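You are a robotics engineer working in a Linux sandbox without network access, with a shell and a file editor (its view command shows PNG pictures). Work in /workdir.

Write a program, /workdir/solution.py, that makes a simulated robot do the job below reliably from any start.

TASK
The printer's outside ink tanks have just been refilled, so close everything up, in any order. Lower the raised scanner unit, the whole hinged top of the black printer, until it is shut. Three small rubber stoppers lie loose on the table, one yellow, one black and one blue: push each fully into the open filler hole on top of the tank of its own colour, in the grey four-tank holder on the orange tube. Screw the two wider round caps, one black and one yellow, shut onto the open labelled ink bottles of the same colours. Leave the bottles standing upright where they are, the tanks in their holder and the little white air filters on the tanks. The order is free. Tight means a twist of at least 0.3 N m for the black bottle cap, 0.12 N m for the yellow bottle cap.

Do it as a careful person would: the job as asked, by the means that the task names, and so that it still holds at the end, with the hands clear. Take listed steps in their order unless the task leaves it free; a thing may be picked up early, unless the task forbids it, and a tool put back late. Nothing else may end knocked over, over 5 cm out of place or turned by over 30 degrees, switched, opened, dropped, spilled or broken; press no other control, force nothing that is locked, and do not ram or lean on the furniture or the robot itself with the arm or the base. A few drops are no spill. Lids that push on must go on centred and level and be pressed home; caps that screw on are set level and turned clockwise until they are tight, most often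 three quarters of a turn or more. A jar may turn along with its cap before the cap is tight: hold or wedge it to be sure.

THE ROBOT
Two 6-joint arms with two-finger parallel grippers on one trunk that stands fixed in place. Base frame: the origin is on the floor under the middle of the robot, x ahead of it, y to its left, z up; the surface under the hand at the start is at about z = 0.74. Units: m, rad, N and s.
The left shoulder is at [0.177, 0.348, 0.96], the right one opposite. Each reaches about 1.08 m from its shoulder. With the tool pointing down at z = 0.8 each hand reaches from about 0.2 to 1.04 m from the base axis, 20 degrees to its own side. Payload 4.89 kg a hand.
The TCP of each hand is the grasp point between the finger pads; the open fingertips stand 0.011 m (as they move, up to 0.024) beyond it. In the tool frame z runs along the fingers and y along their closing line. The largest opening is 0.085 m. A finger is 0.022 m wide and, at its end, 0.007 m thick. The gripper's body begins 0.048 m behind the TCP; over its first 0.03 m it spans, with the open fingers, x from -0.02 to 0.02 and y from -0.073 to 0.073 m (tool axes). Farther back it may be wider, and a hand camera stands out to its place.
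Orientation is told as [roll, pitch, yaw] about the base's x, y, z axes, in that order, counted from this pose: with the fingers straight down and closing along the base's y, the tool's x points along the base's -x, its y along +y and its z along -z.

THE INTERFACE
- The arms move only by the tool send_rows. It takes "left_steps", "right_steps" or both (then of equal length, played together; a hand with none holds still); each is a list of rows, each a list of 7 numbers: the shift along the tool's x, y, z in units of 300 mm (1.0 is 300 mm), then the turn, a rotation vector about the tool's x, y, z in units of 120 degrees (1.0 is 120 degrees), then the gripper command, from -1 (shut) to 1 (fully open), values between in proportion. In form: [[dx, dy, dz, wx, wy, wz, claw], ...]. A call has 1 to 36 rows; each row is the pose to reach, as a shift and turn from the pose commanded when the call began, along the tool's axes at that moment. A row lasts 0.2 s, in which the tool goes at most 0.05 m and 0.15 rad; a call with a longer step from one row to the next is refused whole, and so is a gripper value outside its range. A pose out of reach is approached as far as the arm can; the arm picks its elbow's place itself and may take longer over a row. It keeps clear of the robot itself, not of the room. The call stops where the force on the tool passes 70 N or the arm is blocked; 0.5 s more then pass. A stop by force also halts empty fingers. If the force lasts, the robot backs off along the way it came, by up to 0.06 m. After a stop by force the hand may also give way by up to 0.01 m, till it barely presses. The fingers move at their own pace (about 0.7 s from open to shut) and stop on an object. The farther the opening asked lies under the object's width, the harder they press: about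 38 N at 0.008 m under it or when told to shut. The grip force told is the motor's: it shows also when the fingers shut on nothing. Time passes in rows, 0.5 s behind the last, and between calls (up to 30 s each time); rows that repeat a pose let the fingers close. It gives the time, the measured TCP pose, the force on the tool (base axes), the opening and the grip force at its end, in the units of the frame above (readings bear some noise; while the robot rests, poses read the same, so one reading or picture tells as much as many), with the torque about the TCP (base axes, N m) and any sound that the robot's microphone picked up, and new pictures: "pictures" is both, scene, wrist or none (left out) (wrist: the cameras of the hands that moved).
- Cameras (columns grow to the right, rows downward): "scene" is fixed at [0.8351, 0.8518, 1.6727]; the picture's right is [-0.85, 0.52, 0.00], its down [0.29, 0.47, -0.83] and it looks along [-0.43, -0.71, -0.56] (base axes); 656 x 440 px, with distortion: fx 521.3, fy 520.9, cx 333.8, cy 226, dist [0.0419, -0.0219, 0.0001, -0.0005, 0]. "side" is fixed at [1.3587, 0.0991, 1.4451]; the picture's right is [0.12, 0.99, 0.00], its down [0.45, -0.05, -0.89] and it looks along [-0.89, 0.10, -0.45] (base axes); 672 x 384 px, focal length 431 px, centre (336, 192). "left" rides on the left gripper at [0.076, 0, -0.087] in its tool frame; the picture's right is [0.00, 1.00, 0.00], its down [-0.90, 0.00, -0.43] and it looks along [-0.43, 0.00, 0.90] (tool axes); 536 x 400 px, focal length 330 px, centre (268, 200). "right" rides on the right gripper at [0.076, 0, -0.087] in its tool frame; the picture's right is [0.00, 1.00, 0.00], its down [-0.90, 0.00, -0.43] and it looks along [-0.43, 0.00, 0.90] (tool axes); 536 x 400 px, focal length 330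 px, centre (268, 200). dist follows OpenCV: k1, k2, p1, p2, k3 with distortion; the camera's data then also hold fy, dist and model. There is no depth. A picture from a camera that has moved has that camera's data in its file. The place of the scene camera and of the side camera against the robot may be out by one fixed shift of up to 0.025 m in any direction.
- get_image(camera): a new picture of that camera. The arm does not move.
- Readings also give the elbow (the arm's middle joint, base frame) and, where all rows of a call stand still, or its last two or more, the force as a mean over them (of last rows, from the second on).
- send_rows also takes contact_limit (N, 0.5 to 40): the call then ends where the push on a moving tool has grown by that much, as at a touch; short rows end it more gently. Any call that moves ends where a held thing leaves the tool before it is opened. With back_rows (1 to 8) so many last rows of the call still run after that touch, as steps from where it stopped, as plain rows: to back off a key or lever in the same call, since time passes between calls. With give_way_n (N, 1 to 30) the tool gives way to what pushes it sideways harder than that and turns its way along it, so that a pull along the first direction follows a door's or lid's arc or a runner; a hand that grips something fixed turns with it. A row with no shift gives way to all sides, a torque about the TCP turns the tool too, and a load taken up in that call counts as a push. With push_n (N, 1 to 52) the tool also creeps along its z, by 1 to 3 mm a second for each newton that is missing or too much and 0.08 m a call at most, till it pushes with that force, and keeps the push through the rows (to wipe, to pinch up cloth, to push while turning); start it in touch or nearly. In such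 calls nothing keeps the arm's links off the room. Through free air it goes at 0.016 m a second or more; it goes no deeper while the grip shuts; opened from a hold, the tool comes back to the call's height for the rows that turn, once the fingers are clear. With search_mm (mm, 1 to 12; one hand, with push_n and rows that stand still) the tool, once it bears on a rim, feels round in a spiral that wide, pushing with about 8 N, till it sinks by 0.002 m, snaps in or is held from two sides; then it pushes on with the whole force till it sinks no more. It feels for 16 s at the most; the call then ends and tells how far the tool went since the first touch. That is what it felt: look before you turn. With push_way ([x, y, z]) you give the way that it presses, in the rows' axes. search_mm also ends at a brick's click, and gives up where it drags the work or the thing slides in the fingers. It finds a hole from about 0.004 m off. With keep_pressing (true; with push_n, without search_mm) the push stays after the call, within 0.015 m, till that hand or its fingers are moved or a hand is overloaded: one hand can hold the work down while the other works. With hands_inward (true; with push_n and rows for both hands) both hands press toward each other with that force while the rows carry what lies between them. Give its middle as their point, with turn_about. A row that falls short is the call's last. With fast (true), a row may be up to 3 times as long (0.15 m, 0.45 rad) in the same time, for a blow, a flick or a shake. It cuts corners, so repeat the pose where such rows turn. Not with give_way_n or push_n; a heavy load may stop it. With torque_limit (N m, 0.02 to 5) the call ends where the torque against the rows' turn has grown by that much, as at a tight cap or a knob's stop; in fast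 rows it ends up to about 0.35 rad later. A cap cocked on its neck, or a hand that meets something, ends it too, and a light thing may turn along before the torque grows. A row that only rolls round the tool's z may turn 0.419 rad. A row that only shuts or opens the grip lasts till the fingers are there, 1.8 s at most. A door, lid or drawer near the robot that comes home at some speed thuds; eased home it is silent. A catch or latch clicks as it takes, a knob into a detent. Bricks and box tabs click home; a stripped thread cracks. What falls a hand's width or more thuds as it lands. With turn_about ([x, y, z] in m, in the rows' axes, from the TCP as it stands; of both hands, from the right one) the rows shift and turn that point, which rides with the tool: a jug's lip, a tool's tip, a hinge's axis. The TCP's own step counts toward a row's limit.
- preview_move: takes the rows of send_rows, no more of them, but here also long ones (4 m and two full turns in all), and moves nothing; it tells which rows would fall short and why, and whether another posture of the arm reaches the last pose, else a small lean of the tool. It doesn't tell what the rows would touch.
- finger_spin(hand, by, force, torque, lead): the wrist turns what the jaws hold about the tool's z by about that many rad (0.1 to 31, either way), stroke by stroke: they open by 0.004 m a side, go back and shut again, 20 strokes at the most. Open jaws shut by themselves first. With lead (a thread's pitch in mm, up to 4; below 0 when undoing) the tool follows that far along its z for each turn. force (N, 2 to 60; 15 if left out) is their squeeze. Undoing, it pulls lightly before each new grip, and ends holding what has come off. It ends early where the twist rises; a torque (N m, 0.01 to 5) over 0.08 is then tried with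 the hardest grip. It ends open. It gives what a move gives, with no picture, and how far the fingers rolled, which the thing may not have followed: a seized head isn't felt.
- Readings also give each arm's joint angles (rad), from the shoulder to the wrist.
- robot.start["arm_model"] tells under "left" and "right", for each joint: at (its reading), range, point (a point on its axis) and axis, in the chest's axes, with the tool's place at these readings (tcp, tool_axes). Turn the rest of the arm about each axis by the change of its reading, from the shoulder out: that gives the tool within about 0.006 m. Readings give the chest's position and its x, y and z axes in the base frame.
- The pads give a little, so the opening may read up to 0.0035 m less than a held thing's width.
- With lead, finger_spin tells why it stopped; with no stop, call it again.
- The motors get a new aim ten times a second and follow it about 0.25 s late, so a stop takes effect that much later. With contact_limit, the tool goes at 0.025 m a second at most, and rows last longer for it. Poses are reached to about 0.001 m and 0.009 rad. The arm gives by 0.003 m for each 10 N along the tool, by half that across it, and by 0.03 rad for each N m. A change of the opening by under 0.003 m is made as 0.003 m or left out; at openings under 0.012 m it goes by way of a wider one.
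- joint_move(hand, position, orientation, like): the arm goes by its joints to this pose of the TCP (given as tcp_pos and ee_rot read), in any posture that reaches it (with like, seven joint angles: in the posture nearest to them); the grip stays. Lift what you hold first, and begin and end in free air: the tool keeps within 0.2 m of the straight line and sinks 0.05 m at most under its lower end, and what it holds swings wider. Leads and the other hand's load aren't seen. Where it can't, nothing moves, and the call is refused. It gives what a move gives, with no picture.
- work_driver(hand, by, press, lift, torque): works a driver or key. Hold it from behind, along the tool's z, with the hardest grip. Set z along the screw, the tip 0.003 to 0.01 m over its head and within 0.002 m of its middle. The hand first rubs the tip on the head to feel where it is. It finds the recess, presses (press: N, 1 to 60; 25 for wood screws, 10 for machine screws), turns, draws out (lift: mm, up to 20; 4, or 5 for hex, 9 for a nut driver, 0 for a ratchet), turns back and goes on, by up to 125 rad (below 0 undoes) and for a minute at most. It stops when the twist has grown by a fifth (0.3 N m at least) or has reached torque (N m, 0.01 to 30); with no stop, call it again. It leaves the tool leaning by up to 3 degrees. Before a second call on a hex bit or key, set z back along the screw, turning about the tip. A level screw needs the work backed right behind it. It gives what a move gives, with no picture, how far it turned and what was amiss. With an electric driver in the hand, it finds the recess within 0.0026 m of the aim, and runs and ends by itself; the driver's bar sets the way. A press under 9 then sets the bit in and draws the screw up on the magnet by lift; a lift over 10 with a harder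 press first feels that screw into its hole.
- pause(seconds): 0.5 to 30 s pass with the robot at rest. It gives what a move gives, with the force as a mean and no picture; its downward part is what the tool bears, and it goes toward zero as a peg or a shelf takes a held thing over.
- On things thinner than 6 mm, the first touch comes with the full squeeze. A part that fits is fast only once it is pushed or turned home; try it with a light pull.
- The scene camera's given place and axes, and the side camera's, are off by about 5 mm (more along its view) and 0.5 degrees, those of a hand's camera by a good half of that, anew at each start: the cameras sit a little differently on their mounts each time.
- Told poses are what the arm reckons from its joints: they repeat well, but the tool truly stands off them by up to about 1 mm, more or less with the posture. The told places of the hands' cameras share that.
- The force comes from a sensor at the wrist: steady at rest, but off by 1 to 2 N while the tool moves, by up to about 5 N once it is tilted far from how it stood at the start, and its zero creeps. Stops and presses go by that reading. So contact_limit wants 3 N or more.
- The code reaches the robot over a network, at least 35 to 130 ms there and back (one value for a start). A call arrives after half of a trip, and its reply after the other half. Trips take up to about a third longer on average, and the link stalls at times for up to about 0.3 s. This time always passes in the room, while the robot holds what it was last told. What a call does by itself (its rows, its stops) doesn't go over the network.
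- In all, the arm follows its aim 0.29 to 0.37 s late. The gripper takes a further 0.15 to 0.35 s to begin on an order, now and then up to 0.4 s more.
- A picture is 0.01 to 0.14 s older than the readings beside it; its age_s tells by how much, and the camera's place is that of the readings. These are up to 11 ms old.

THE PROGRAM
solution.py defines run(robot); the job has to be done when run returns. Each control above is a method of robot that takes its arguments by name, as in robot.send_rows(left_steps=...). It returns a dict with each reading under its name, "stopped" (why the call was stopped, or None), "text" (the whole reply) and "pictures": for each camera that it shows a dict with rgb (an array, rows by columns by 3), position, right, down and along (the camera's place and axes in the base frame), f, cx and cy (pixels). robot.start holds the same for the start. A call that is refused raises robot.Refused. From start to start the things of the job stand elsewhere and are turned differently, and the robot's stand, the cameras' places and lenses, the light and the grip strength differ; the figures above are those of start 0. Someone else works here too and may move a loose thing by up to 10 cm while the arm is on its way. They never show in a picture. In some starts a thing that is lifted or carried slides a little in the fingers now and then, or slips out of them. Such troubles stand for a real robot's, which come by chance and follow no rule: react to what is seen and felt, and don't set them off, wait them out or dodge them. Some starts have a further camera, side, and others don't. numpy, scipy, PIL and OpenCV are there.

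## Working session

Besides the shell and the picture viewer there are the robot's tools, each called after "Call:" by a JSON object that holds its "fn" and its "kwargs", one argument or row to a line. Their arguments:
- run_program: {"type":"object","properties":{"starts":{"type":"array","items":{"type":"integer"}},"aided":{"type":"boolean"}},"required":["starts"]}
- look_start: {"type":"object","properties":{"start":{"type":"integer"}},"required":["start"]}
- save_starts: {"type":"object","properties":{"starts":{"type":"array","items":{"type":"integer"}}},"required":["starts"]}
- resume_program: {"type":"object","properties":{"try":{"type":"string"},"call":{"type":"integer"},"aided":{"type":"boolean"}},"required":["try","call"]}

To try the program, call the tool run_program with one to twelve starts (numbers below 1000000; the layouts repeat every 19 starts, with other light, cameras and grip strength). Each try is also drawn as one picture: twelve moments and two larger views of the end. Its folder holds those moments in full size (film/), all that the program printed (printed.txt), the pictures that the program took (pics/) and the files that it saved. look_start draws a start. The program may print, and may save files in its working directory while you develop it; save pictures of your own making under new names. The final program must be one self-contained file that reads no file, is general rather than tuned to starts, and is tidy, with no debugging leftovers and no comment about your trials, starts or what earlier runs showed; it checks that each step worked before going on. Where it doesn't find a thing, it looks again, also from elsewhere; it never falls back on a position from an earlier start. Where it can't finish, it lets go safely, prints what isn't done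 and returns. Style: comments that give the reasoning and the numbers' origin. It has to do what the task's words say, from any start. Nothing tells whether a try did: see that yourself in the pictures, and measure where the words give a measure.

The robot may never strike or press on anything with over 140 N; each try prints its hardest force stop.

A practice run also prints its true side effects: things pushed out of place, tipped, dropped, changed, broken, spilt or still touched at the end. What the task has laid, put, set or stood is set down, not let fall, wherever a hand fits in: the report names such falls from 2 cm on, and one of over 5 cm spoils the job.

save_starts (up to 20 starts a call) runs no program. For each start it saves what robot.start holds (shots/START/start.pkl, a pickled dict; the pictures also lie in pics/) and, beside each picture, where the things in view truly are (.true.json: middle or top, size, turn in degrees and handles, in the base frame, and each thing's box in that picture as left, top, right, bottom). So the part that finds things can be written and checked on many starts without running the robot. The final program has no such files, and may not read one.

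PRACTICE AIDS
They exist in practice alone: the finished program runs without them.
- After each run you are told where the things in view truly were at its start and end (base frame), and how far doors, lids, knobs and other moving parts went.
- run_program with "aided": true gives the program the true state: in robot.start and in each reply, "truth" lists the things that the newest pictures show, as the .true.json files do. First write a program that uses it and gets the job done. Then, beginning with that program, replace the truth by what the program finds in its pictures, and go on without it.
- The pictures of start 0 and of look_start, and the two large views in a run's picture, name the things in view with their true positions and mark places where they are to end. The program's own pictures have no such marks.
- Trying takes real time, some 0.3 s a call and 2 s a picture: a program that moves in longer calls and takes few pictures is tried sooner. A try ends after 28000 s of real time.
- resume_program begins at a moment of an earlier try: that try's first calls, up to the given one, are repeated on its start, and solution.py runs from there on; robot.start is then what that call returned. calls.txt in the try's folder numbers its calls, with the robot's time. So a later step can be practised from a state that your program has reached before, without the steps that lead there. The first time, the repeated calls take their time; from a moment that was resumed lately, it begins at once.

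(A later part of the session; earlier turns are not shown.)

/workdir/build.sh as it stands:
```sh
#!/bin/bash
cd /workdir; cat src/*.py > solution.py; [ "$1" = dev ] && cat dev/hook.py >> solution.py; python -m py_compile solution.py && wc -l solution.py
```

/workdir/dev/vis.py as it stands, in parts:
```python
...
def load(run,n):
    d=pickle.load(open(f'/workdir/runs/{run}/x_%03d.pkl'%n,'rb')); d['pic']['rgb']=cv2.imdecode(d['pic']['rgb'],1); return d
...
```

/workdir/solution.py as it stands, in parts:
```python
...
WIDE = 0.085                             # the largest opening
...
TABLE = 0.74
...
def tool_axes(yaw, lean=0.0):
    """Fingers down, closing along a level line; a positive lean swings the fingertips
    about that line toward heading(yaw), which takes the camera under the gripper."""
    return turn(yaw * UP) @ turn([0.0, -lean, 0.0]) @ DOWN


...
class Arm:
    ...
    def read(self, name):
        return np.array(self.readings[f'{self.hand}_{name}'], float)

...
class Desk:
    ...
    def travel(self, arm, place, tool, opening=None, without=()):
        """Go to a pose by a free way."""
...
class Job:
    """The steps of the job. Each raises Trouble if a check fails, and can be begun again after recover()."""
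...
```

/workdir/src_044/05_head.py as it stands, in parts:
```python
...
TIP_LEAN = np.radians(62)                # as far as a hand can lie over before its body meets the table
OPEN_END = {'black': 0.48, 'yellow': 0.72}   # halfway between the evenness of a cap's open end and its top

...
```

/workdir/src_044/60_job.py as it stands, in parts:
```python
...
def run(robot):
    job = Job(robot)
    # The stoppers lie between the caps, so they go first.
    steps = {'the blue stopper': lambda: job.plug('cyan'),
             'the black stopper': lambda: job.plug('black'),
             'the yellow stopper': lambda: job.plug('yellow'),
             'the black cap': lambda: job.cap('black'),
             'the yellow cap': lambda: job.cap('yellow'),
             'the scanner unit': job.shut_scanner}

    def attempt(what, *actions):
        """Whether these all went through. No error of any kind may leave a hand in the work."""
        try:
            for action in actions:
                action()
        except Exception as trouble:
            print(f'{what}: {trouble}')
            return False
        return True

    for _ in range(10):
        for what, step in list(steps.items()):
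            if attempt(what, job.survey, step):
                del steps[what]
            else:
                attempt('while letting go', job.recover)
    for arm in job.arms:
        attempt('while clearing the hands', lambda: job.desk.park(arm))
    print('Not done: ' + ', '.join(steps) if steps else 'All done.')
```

View /workdir/runs/044_start76/film.png

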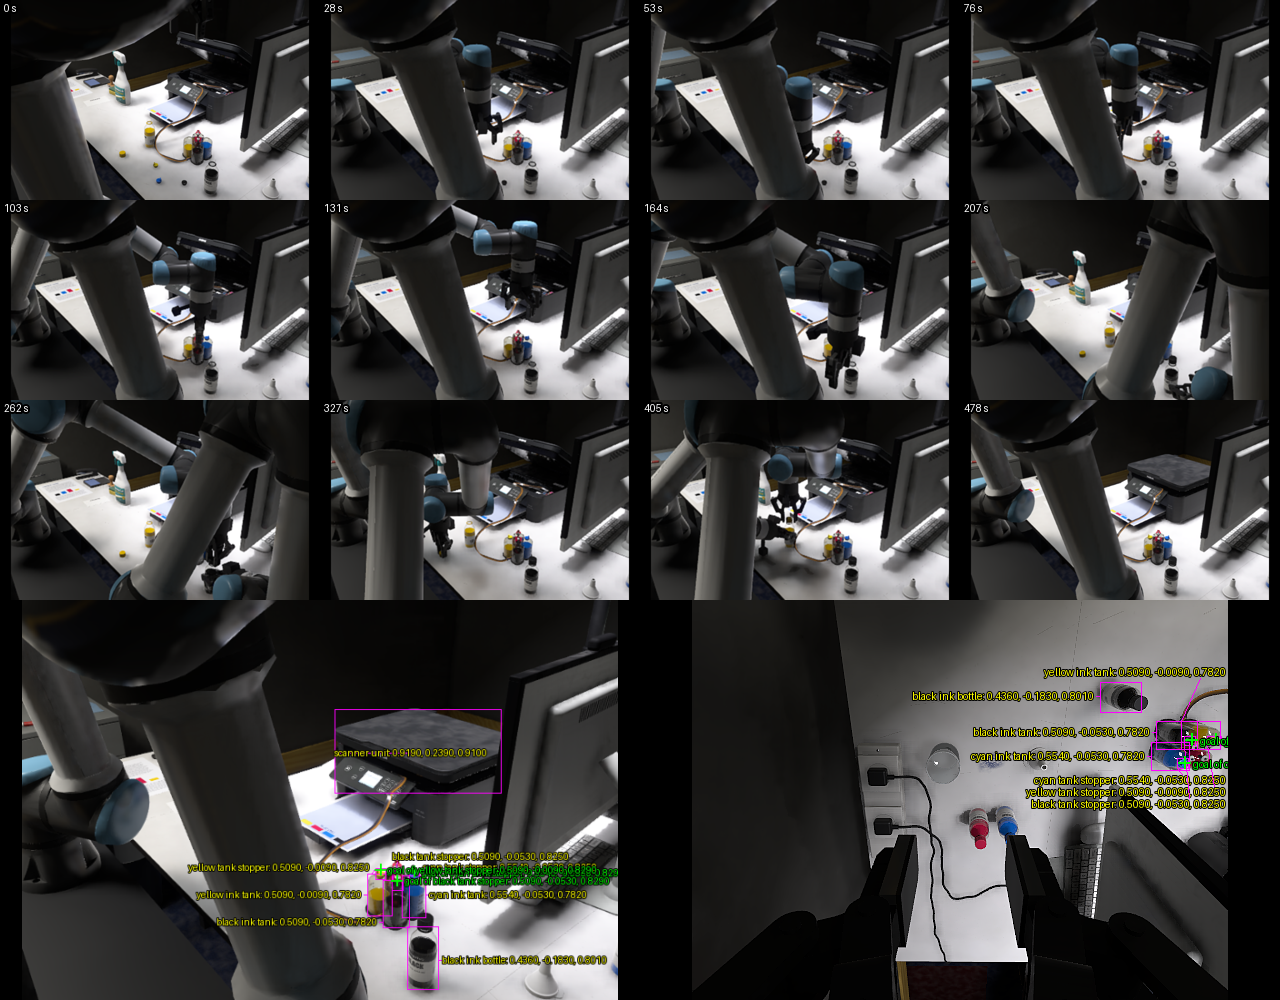

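```bash
cd /workdir; cp solution.py final_044.py; cat >> solution.py <<'E'


def run(robot):
    job = Job(robot)
    arm = job.left
    job.desk.travel(arm, [0.33, 0.14, TABLE + 0.27], tool_axes(0, 0.6), WIDE)
    pic = robot.get_image(camera='left')['pictures']['left']
    cv2.imwrite('check76.png', np.asarray(pic['rgb'])[..., ::-1])
E
tail -2 runs/044_start76/calls.txt; ls runs/044_start71/pics | grep png | tr '\n' ' '; cat dev/hook.py
```

```text
266 475.7 s send_rows
267 478.0 s send_rows
000_left.png 000_right.png 000_scene.png 000_side.png 004_left.png 006_left.png 010_right.png 012_right.png 018_left.png 020_left.png 022_left.png 025_left.png 027_left.png 030_left.png 032_left.png 034_left.png 037_left.png 039_left.png 049_left.png 052_left.png 055_right.png 058_right.png 063_left.png 066_left.png 068_left.png 071_left.png 073_left.png 075_left.png 078_left.png 085_left.png 097_left.png 099_left.png 102_left.png 104_left.png 106_left.png 109_left.png 113_left.png 120_left.png 133_right.png 135_right.png 137_right.png 139_right.png 141_right.png 144_right.png 146_right.png 153_right.png 230_right.png 232_right.png 234_right.png 236_right.png 238_right.png 240_right.png 244_right.png 250_right.png 311_left.png 313_left.png 322_left.png 324_left.png 326_left.png 329_left.png 331_left.png 333_left.png 335_left.png 338_left.png 340_left.png 343_left.png 350_left.png 352_left.png 355_right.png 358_right.png 362_left.png 364_left.png 366_left.png 368_left.png 370_left.png 372_left.png 376_left.png 384_left.png 386_left.png 389_right.png 391_right.png 396_left.png 398_left.png 400_left.png 402_left.png 404_left.png 406_left.png 409_left.png 417_left.png 419_left.png 422_right.png 424_right.png 428_left.png 431_left.png 433_left.png 435_left.png 437_left.png 439_left.png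 442_left.png 453_left.png 455_left.png 457_left.png 459_left.png 461_left.png 463_left.png 466_left.png 474_left.png 476_left.png 479_right.png 481_right.png 485_left.png 487_left.png 489_left.png 491_left.png 494_left.png 496_left.png 498_left.png 508_left.png 510_left.png 512_left.png 515_left.png 517_left.png 519_left.png 521_left.png 523_left.png 525_left.png 528_left.png 538_left.png 540_left.png 543_right.png 545_right.png 549_left.png 551_left.png 553_left.png 555_left.png 557_left.png 559_left.png 563_left.png 573_left.png 575_left.png 577_left.png 579_left.png 581_left.png 583_left.png 585_left.png 588_left.png 590_left.png 593_left.png 601_left.png 

import pickle, traceback, time, sys
np.set_printoptions(precision=4,suppress=True,linewidth=220)
TN={'cyan stopper':'cyan tank stopper','yellow stopper':'yellow tank stopper','black stopper':'black tank stopper','black cap':'black bottle cap','yellow cap':'yellow bottle cap',
 'black bottle':'black ink bottle','yellow bottle':'yellow ink bottle','cyan tank':'cyan ink tank','yellow tank':'yellow ink tank','black tank':'black ink tank','magenta tank':'magenta ink tank'}
class G: T={}; n=0; calls=0; job=None; log=open('log.txt','w'); views=[]
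def P(*a): print('%6.1f #%d'%(G.job.left.readings['clock'],G.calls),*a,file=G.log,flush=True)
def mm(v): return (np.asarray(v)*1000).round(1).tolist()
def err(name):
    t=G.T.get(TN[name]); p=G.job.desk.places.get(name)
    return (name,None if p is None else p.round(4).tolist(),'err',mm(p-t['centre'][:2]) if t and p is not None else '')
def wrap(owner,name,after,before=None):
    f=owner[name] if isinstance(owner,dict) else getattr(owner,name)
    def g(*a,**k):
        if before: before(*a,**k)
        r=f(*a,**k)
        if after: after(r,*a,**k)
        return r
    if isinstance(owner,dict): owner[name]=g
    else: setattr(owner,name,g)
def setjob(r,s,robot):
    G.job=s
    for t in robot.start.get('truth',[]): G.T[t['name']]=t
    def pic(o,camera):
        G.calls+=1
        for t in o.get('truth',[]):
            old=G.T.get(t['name'])
            if old and 'filter' not in t['name'] and (np.linalg.norm(np.subtract(old['centre'],t['centre']))>0.004 or abs((old.get('tilt') or 0)-(t.get('tilt') or 0))>2): P('   (true)',t['name'],t['centre'],'tilt',t.get('tilt'),t.get('foot_top_z'))
            G.T[t['name']]=t
        a=s.arms[HANDS.index(camera)]; G.n+=1
        pickle.dump(dict(pic={k:(cv2.imencode('.png',v)[1] if k=='rgb' else v) for k,v in o['pictures'][camera].items()},st={k:v for k,v in a.readings.items() if k not in('pictures','arm_model')},truth=o.get('truth'),mount=s.cameras[a].mount),open('x_%03d.pkl'%G.calls,'wb'))
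        for arm,name in [(a_,a_.load[0]) for a_ in s.arms if a_.load]:
            t=[t for t in o.get('truth',[]) if t['name']==TN[name]]
            if t: P('   in hand',name,mm(arm.tool.T@(t[0]['centre']-arm.place)),'tilt',t[0].get('tilt'))
    wrap(robot,'get_image',pic)
    def sent(o,**k): G.calls+=1
    wrap(robot,'send_rows',sent)
wrap(Job,'__init__',setjob)
wrap(Job,'survey',lambda r,s:P('survey',{n:(err(n)[3] or err(n)[1]) for n in s.desk.places if 'tank' not in n or 'cyan' in n},round(s.desk.holder_turn,3)))
wrap(Job,'map_desk',lambda r,s,v:r or P('doubt',len(v),sorted(s.desk.places)))
wrap(Job,'measure_loose',lambda r,s,a,n:P('measured',a.hand,*err(n),'angle %.0f tilt %.0f'%(np.degrees(r[0].angle),np.degrees(r[1])),'mount',mm(s.cameras[a].mount)))
wrap(Job,'measure_tanks',lambda r,s:P('tanks',[err(n)[3] or err(n)[1] for n in TANKS],'turn %.3f'%s.desk.holder_turn,G.holes[-4:]))
wrap(Job,'measure_bottle',lambda r,s,a,n:P('bottle',a.hand,*err(n)))
wrap(Camera,'fit',lambda r,s,si,k,p,a=None:P('  fit',len(si),'cost %.2f miss %.2f'%(r.cost,r.miss*1000),'shift',mm(r.place-p),'angle %.0f'%np.degrees(r.angle)))
G.holes=[]
def hole(r,v,c,near,*a):
    G.holes.append(round(float(r[0]),2))
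    if len(v)==1: P('  hole %.2f'%r[0],mm(r[1]-near))
wrap(globals(),'find_hole',hole)
wrap(globals(),'find_neck',lambda r,v,near,w,step=0,capped=0:step or P('  neck',len(v),'%.2f'%r[0],mm(r[1]-near)))
wrap(globals(),'find_name_plate',lambda r,v:P('  plate',r))
for n in ('plug','cap','shut_scanner','move_aside','tip_up','set_down','recover','tighten','pick'): wrap(Job,n,None,lambda s,*a,n=n,**k:P(n.upper(),k or '',*[getattr(x,'hand',x) for x in a if isinstance(x,(str,Arm))]))
def followed(r,a,poses,opening=None,**k):
    heard=[l for l in a.readings['text'].split('\n') if 'heard' in l]
    for l in a.readings['text'].split('\n'):
        if 'out of reach' in l: P('   SHORT',l)
    if k or r or heard: P('    ',a.hand[0],k,a.place,'yaw %.2f'%a.read('ee_rot')[2],'F',a.force,'Tz',a.torque[2],'op',a.opening,(r or '')[:52],*heard)
    elif sys._getframe(3).f_code.co_name=='screw' and len(poses)>3 and a.opening<0.03: P('       yaw %.2f Tz %.2f'%(a.read('ee_rot')[2],a.torque[2]),a.force)
wrap(Arm,'follow',followed)
wrap(Arm,'grip',lambda r,a,o:P('     grip',a.hand[0],o,'->',r,a.place,a.force))
def trouble(s,*a): P('TROUBLE',*a)
Trouble.__init__=trouble
_run=run
def run(robot):
    t=time.time()
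    try: _run(robot)
    except Exception: traceback.print_exc(file=G.log); G.log.flush(); print(traceback.format_exc()[-600:])
    P('end; real %.0f s, cpu %.0f s, %d pictures'%(time.time()-t,time.process_time(),G.n))
wrap(globals(),'end_evenness',lambda r,v,m,a:P('  end %.2f'%r,a.round(1)))
```

Call:
{"fn": "resume_program", "kwargs": {
  "try": "044_start76",
  "call": 267
}}

```text
start 76: the program ran to its end; ended at 481 s after 2 calls; force stops 0; side effects: none; picture: runs/045_start76/film.png
truly, at the start (base frame, m): scanner unit middle [0.954, 0.239, 0.987], turned to 31.3 degrees (shut 0.0, open 50.0); cyan tank stopper middle [0.33, -0.05, 0.748], turned -90.0 degrees; cyan ink tank middle [0.552, -0.052, 0.782], turned -90.0 degrees; yellow tank stopper middle [0.37, 0.02, 0.748], turned -90.0 degrees; yellow ink tank middle [0.508, -0.008, 0.782], turned -90.0 degrees; black tank stopper middle [0.39, -0.11, 0.748], turned -90.0 degrees; black ink tank middle [0.507, -0.052, 0.782], turned -90.0 degrees; black ink bottle middle [0.435, -0.183, 0.801], turned -84.0 degrees; yellow ink bottle middle [0.431, 0.138, 0.801], turned -127.0 degrees; air filter middle [0.519, -0.042, 0.83], turned -90.0 degrees
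truly, at the end (base frame, m): scanner unit middle [0.919, 0.239, 0.91], turned to 0.2 degrees (shut 0.0, open 50.0); cyan tank stopper middle [0.554, -0.053, 0.825], turned -95.0 degrees; cyan ink tank middle [0.554, -0.053, 0.782], turned -90.0 degrees; yellow tank stopper middle [0.509, -0.009, 0.825], turned -95.0 degrees; yellow ink tank middle [0.509, -0.009, 0.782], turned -90.0 degrees; black tank stopper middle [0.509, -0.053, 0.825], turned -85.0 degrees; black ink tank middle [0.509, -0.053, 0.782], turned -90.0 degrees; black ink bottle middle [0.436, -0.183, 0.801], turned -84.0 degrees; yellow ink bottle middle [0.431, 0.139, 0.801], turned -127.0 degrees; yellow bottle cap middle [0.431, 0.139, 0.859], turned 53.0 degrees; ink tube middle [0.574, 0.107, 0.826]; air filter middle [0.52, -0.019, 0.83], turned -90.0 degrees; air filter middle [0.52, -0.043, 0.83], turned -90.0 degrees; air filter middle [0.542, -0.018, 0.83], turned -90.0 degrees; magenta tank stopper middle [0.553, -0.009, 0.825], turned -90.0 degrees; air filter middle [0.542, -0.043, 0.83], turned -90.0 degrees
truly, parts that move: scanner unit turns from 0 (shut) to 50 (open) degrees: 31.3 at the start, 0.1 to 31.3 on the way, 0.2 at the end; spray bottle trigger turns from 0 (shut) to 20 (open) degrees: -0 at the start, -0 to -0 on the way, -0 at the end; computer power button slides from 0 (shut) to 2 (open) mm: -0 at the start, -0 to -0 on the way, -0 at the end; document lid turns from 0 (shut) to 100 (open) degrees: -0 at the start, -0 to -0 on the way, -0 at the end; minus key slides from 0 (shut) to 1 (open) mm: -0 at the start, -0 to -0 on the way, -0 at the end; copy key slides from 0 (shut) to 1 (open) mm: -0 at the start, -0 to -0 on the way, -0 at the end; plus key slides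 from 0 (shut) to 1 (open) mm: -0 at the start, -0 to -0 on the way, -0 at the end; test key slides from 0 (shut) to 1 (open) mm: -0 at the start, -0 to -0 on the way, -0 at the end
```

```bash
cd /workdir; ./build.sh; md5sum solution.py final_044.py; python - <<'E'
import cv2,glob,json,numpy as np
ns=[39,335,338,340,343,362,364,366,368,370,372,376,396,398,400,402,404,406,409,428,431,433,435,437,439,442,466,498,528,563]
ts=[]
for n in ns:
    f=f'runs/044_start71/pics/{n:03d}_left.png'; im=cv2.imread(f)
    b=im.astype(int); m=cv2.GaussianBlur((b[...,0]-b[...,2]).astype(np.float32),(0,0),2)
    c=json.load(open(f[:-3]+'json'))
    # blue blob nearest the picture's middle
    k,lab,st,ce=cv2.connectedComponentsWithStats((m>30).astype(np.uint8))
    cand=[(np.hypot(*(ce[i]-[268,220])),ce[i]) for i in range(1,k) if 60<st[i,4]<2500]
    u,v=min(cand,key=lambda p:p[0])[1].astype(int) if cand else (268,200)
    t=cv2.copyMakeBorder(im,40,40,40,40,0)[v:v+80,u:u+80]; t=cv2.resize(t,(200,200),interpolation=cv2.INTER_CUBIC)
    A=np.array([c['right'],c['down'],c['along']]).T; r=A@[(u-268)/c['f'],(v-200)/c['f'],1]; p=np.array(c['position'])+r*(0.748-c['position'][2])/r[2]
    cv2.putText(t,f'{n} {p[0]:.3f} {p[1]:.3f}',(3,14),0,0.5,(0,0,255)); ts.append(t)
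cv2.imwrite('v/a.png',np.vstack([np.hstack(ts[i:i+6]) for i in range(0,30,6)]))
E
```

```text
1465 solution.py
9f999e1a05eab629b264f1dacd9bef6e  solution.py
9f999e1a05eab629b264f1dacd9bef6e  final_044.py
```

View /workdir/v/a.png

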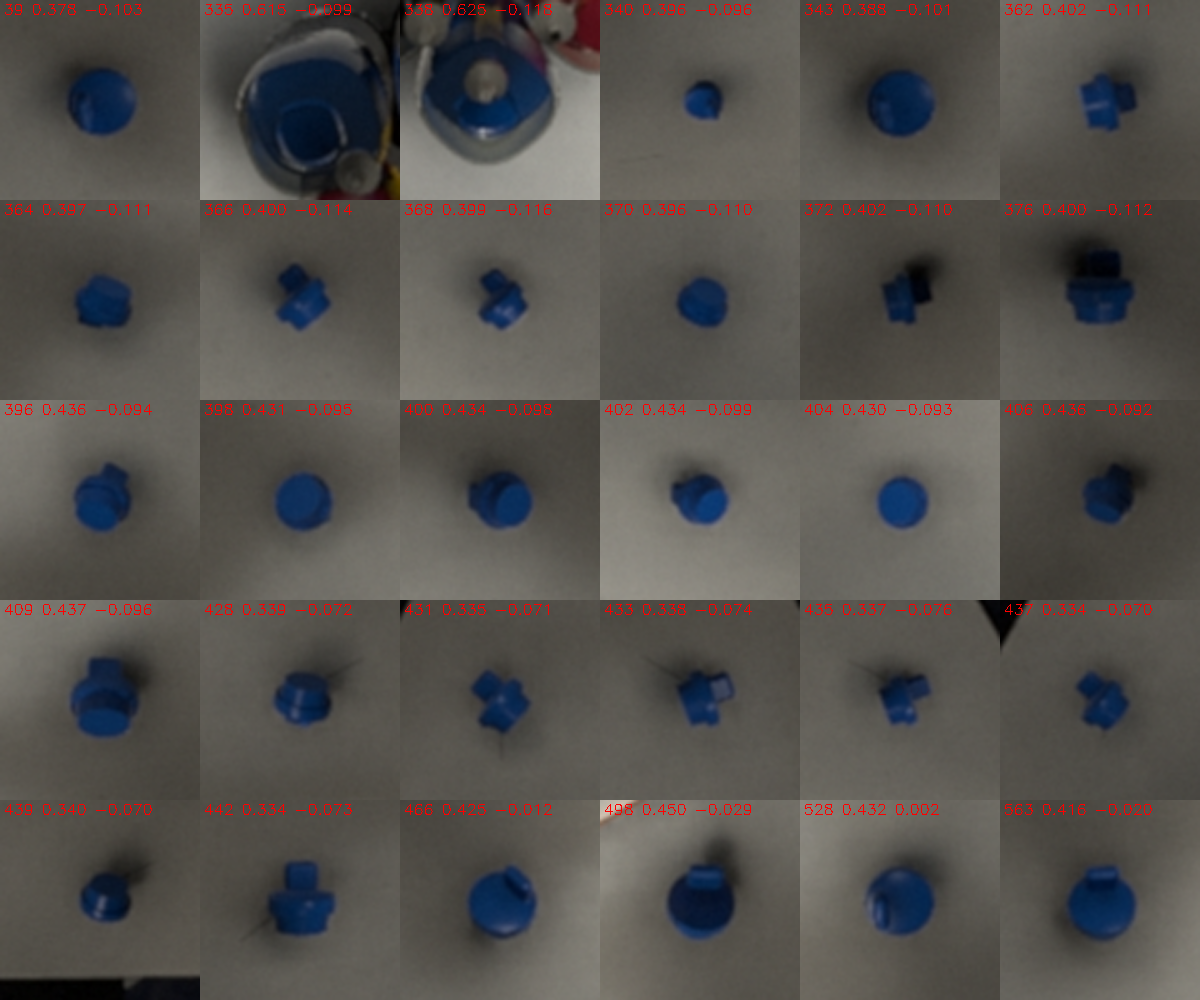

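```bash
cd /workdir; python - <<'E'
p='src/60_job.py'; s=open(p).read()
old="    for _ in range(10):\n        for what, step in list(steps.items()):"
new="    for _ in range(ROUNDS):\n        for what, step in list(steps.items()):"
assert s.count(old)==1; open(p,'w').write(s.replace(old,new))
p='src/05_head.py'; s=open(p).read()
old="OPEN_END = {"
new="ROUNDS = 16                              # of tries at the open steps; each slip, also in standing a part up, costs one\n"
i=s.index(old); j=s.index("\n",i)+1
open(p,'w').write(s[:j]+new+s[j:])
E
./build.sh; diff solution.py final_044.py; md5sum solution.py; cp solution.py final_046.py; cat mock.sh; timeout 550 bash mock.sh 2>&1 | tail -22; ./build.sh; md5sum solution.py
```

```text
1466 solution.py
71d70
< ROUNDS = 16                              # of tries at the open steps; each slip, also in standing a part up, costs one
1458c1457
<     for _ in range(ROUNDS):
---
>     for _ in range(10):
40d0644dc81515e601ec1dc97bdbd225  solution.py
export OMP_NUM_THREADS=1 OPENBLAS_NUM_THREADS=1; (python dev/mock.py "range(0,19,2)" $1 > /tmp/a.txt 2>&1 &  python dev/mock.py "range(1,19,2)" $1 > /tmp/b.txt 2>&1; wait); cat /tmp/a.txt /tmp/b.txt | cut -c1-500 | sed "s/\['All done.'\]/ok/"
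0: t 396 pics 49 cpu 5 ok []
2: t 445 pics 62 cpu 5 ok ['aside yellow stopper']
4: t 431 pics 56 cpu 5 ok ['aside black cap']
6: t 449 pics 62 cpu 5 ok ['aside cyan stopper']
8: t 517 pics 79 cpu 6 ok ['aside black stopper', 'aside yellow stopper', 'aside yellow cap']
10: t 397 pics 49 cpu 5 ok []
12: t 397 pics 49 cpu 5 ok []
14: t 402 pics 49 cpu 5 ok []
16: t 430 pics 62 cpu 5 ok ['aside yellow stopper']
18: t 433 pics 56 cpu 6 ok ['aside black cap']
1: t 438 pics 56 cpu 7 ok ['aside black cap']
3: t 396 pics 49 cpu 6 ok []
5: t 396 pics 49 cpu 5 ok []
7: t 394 pics 49 cpu 4 ok []
9: t 400 pics 49 cpu 5 ok []
11: t 397 pics 49 cpu 5 ok []
13: t 438 pics 62 cpu 5 ok ['aside yellow stopper']
15: t 402 pics 49 cpu 5 ok []
17: t 426 pics 56 cpu 5 ok ['aside yellow cap']
1466 solution.py
40d0644dc81515e601ec1dc97bdbd225  solution.py
```

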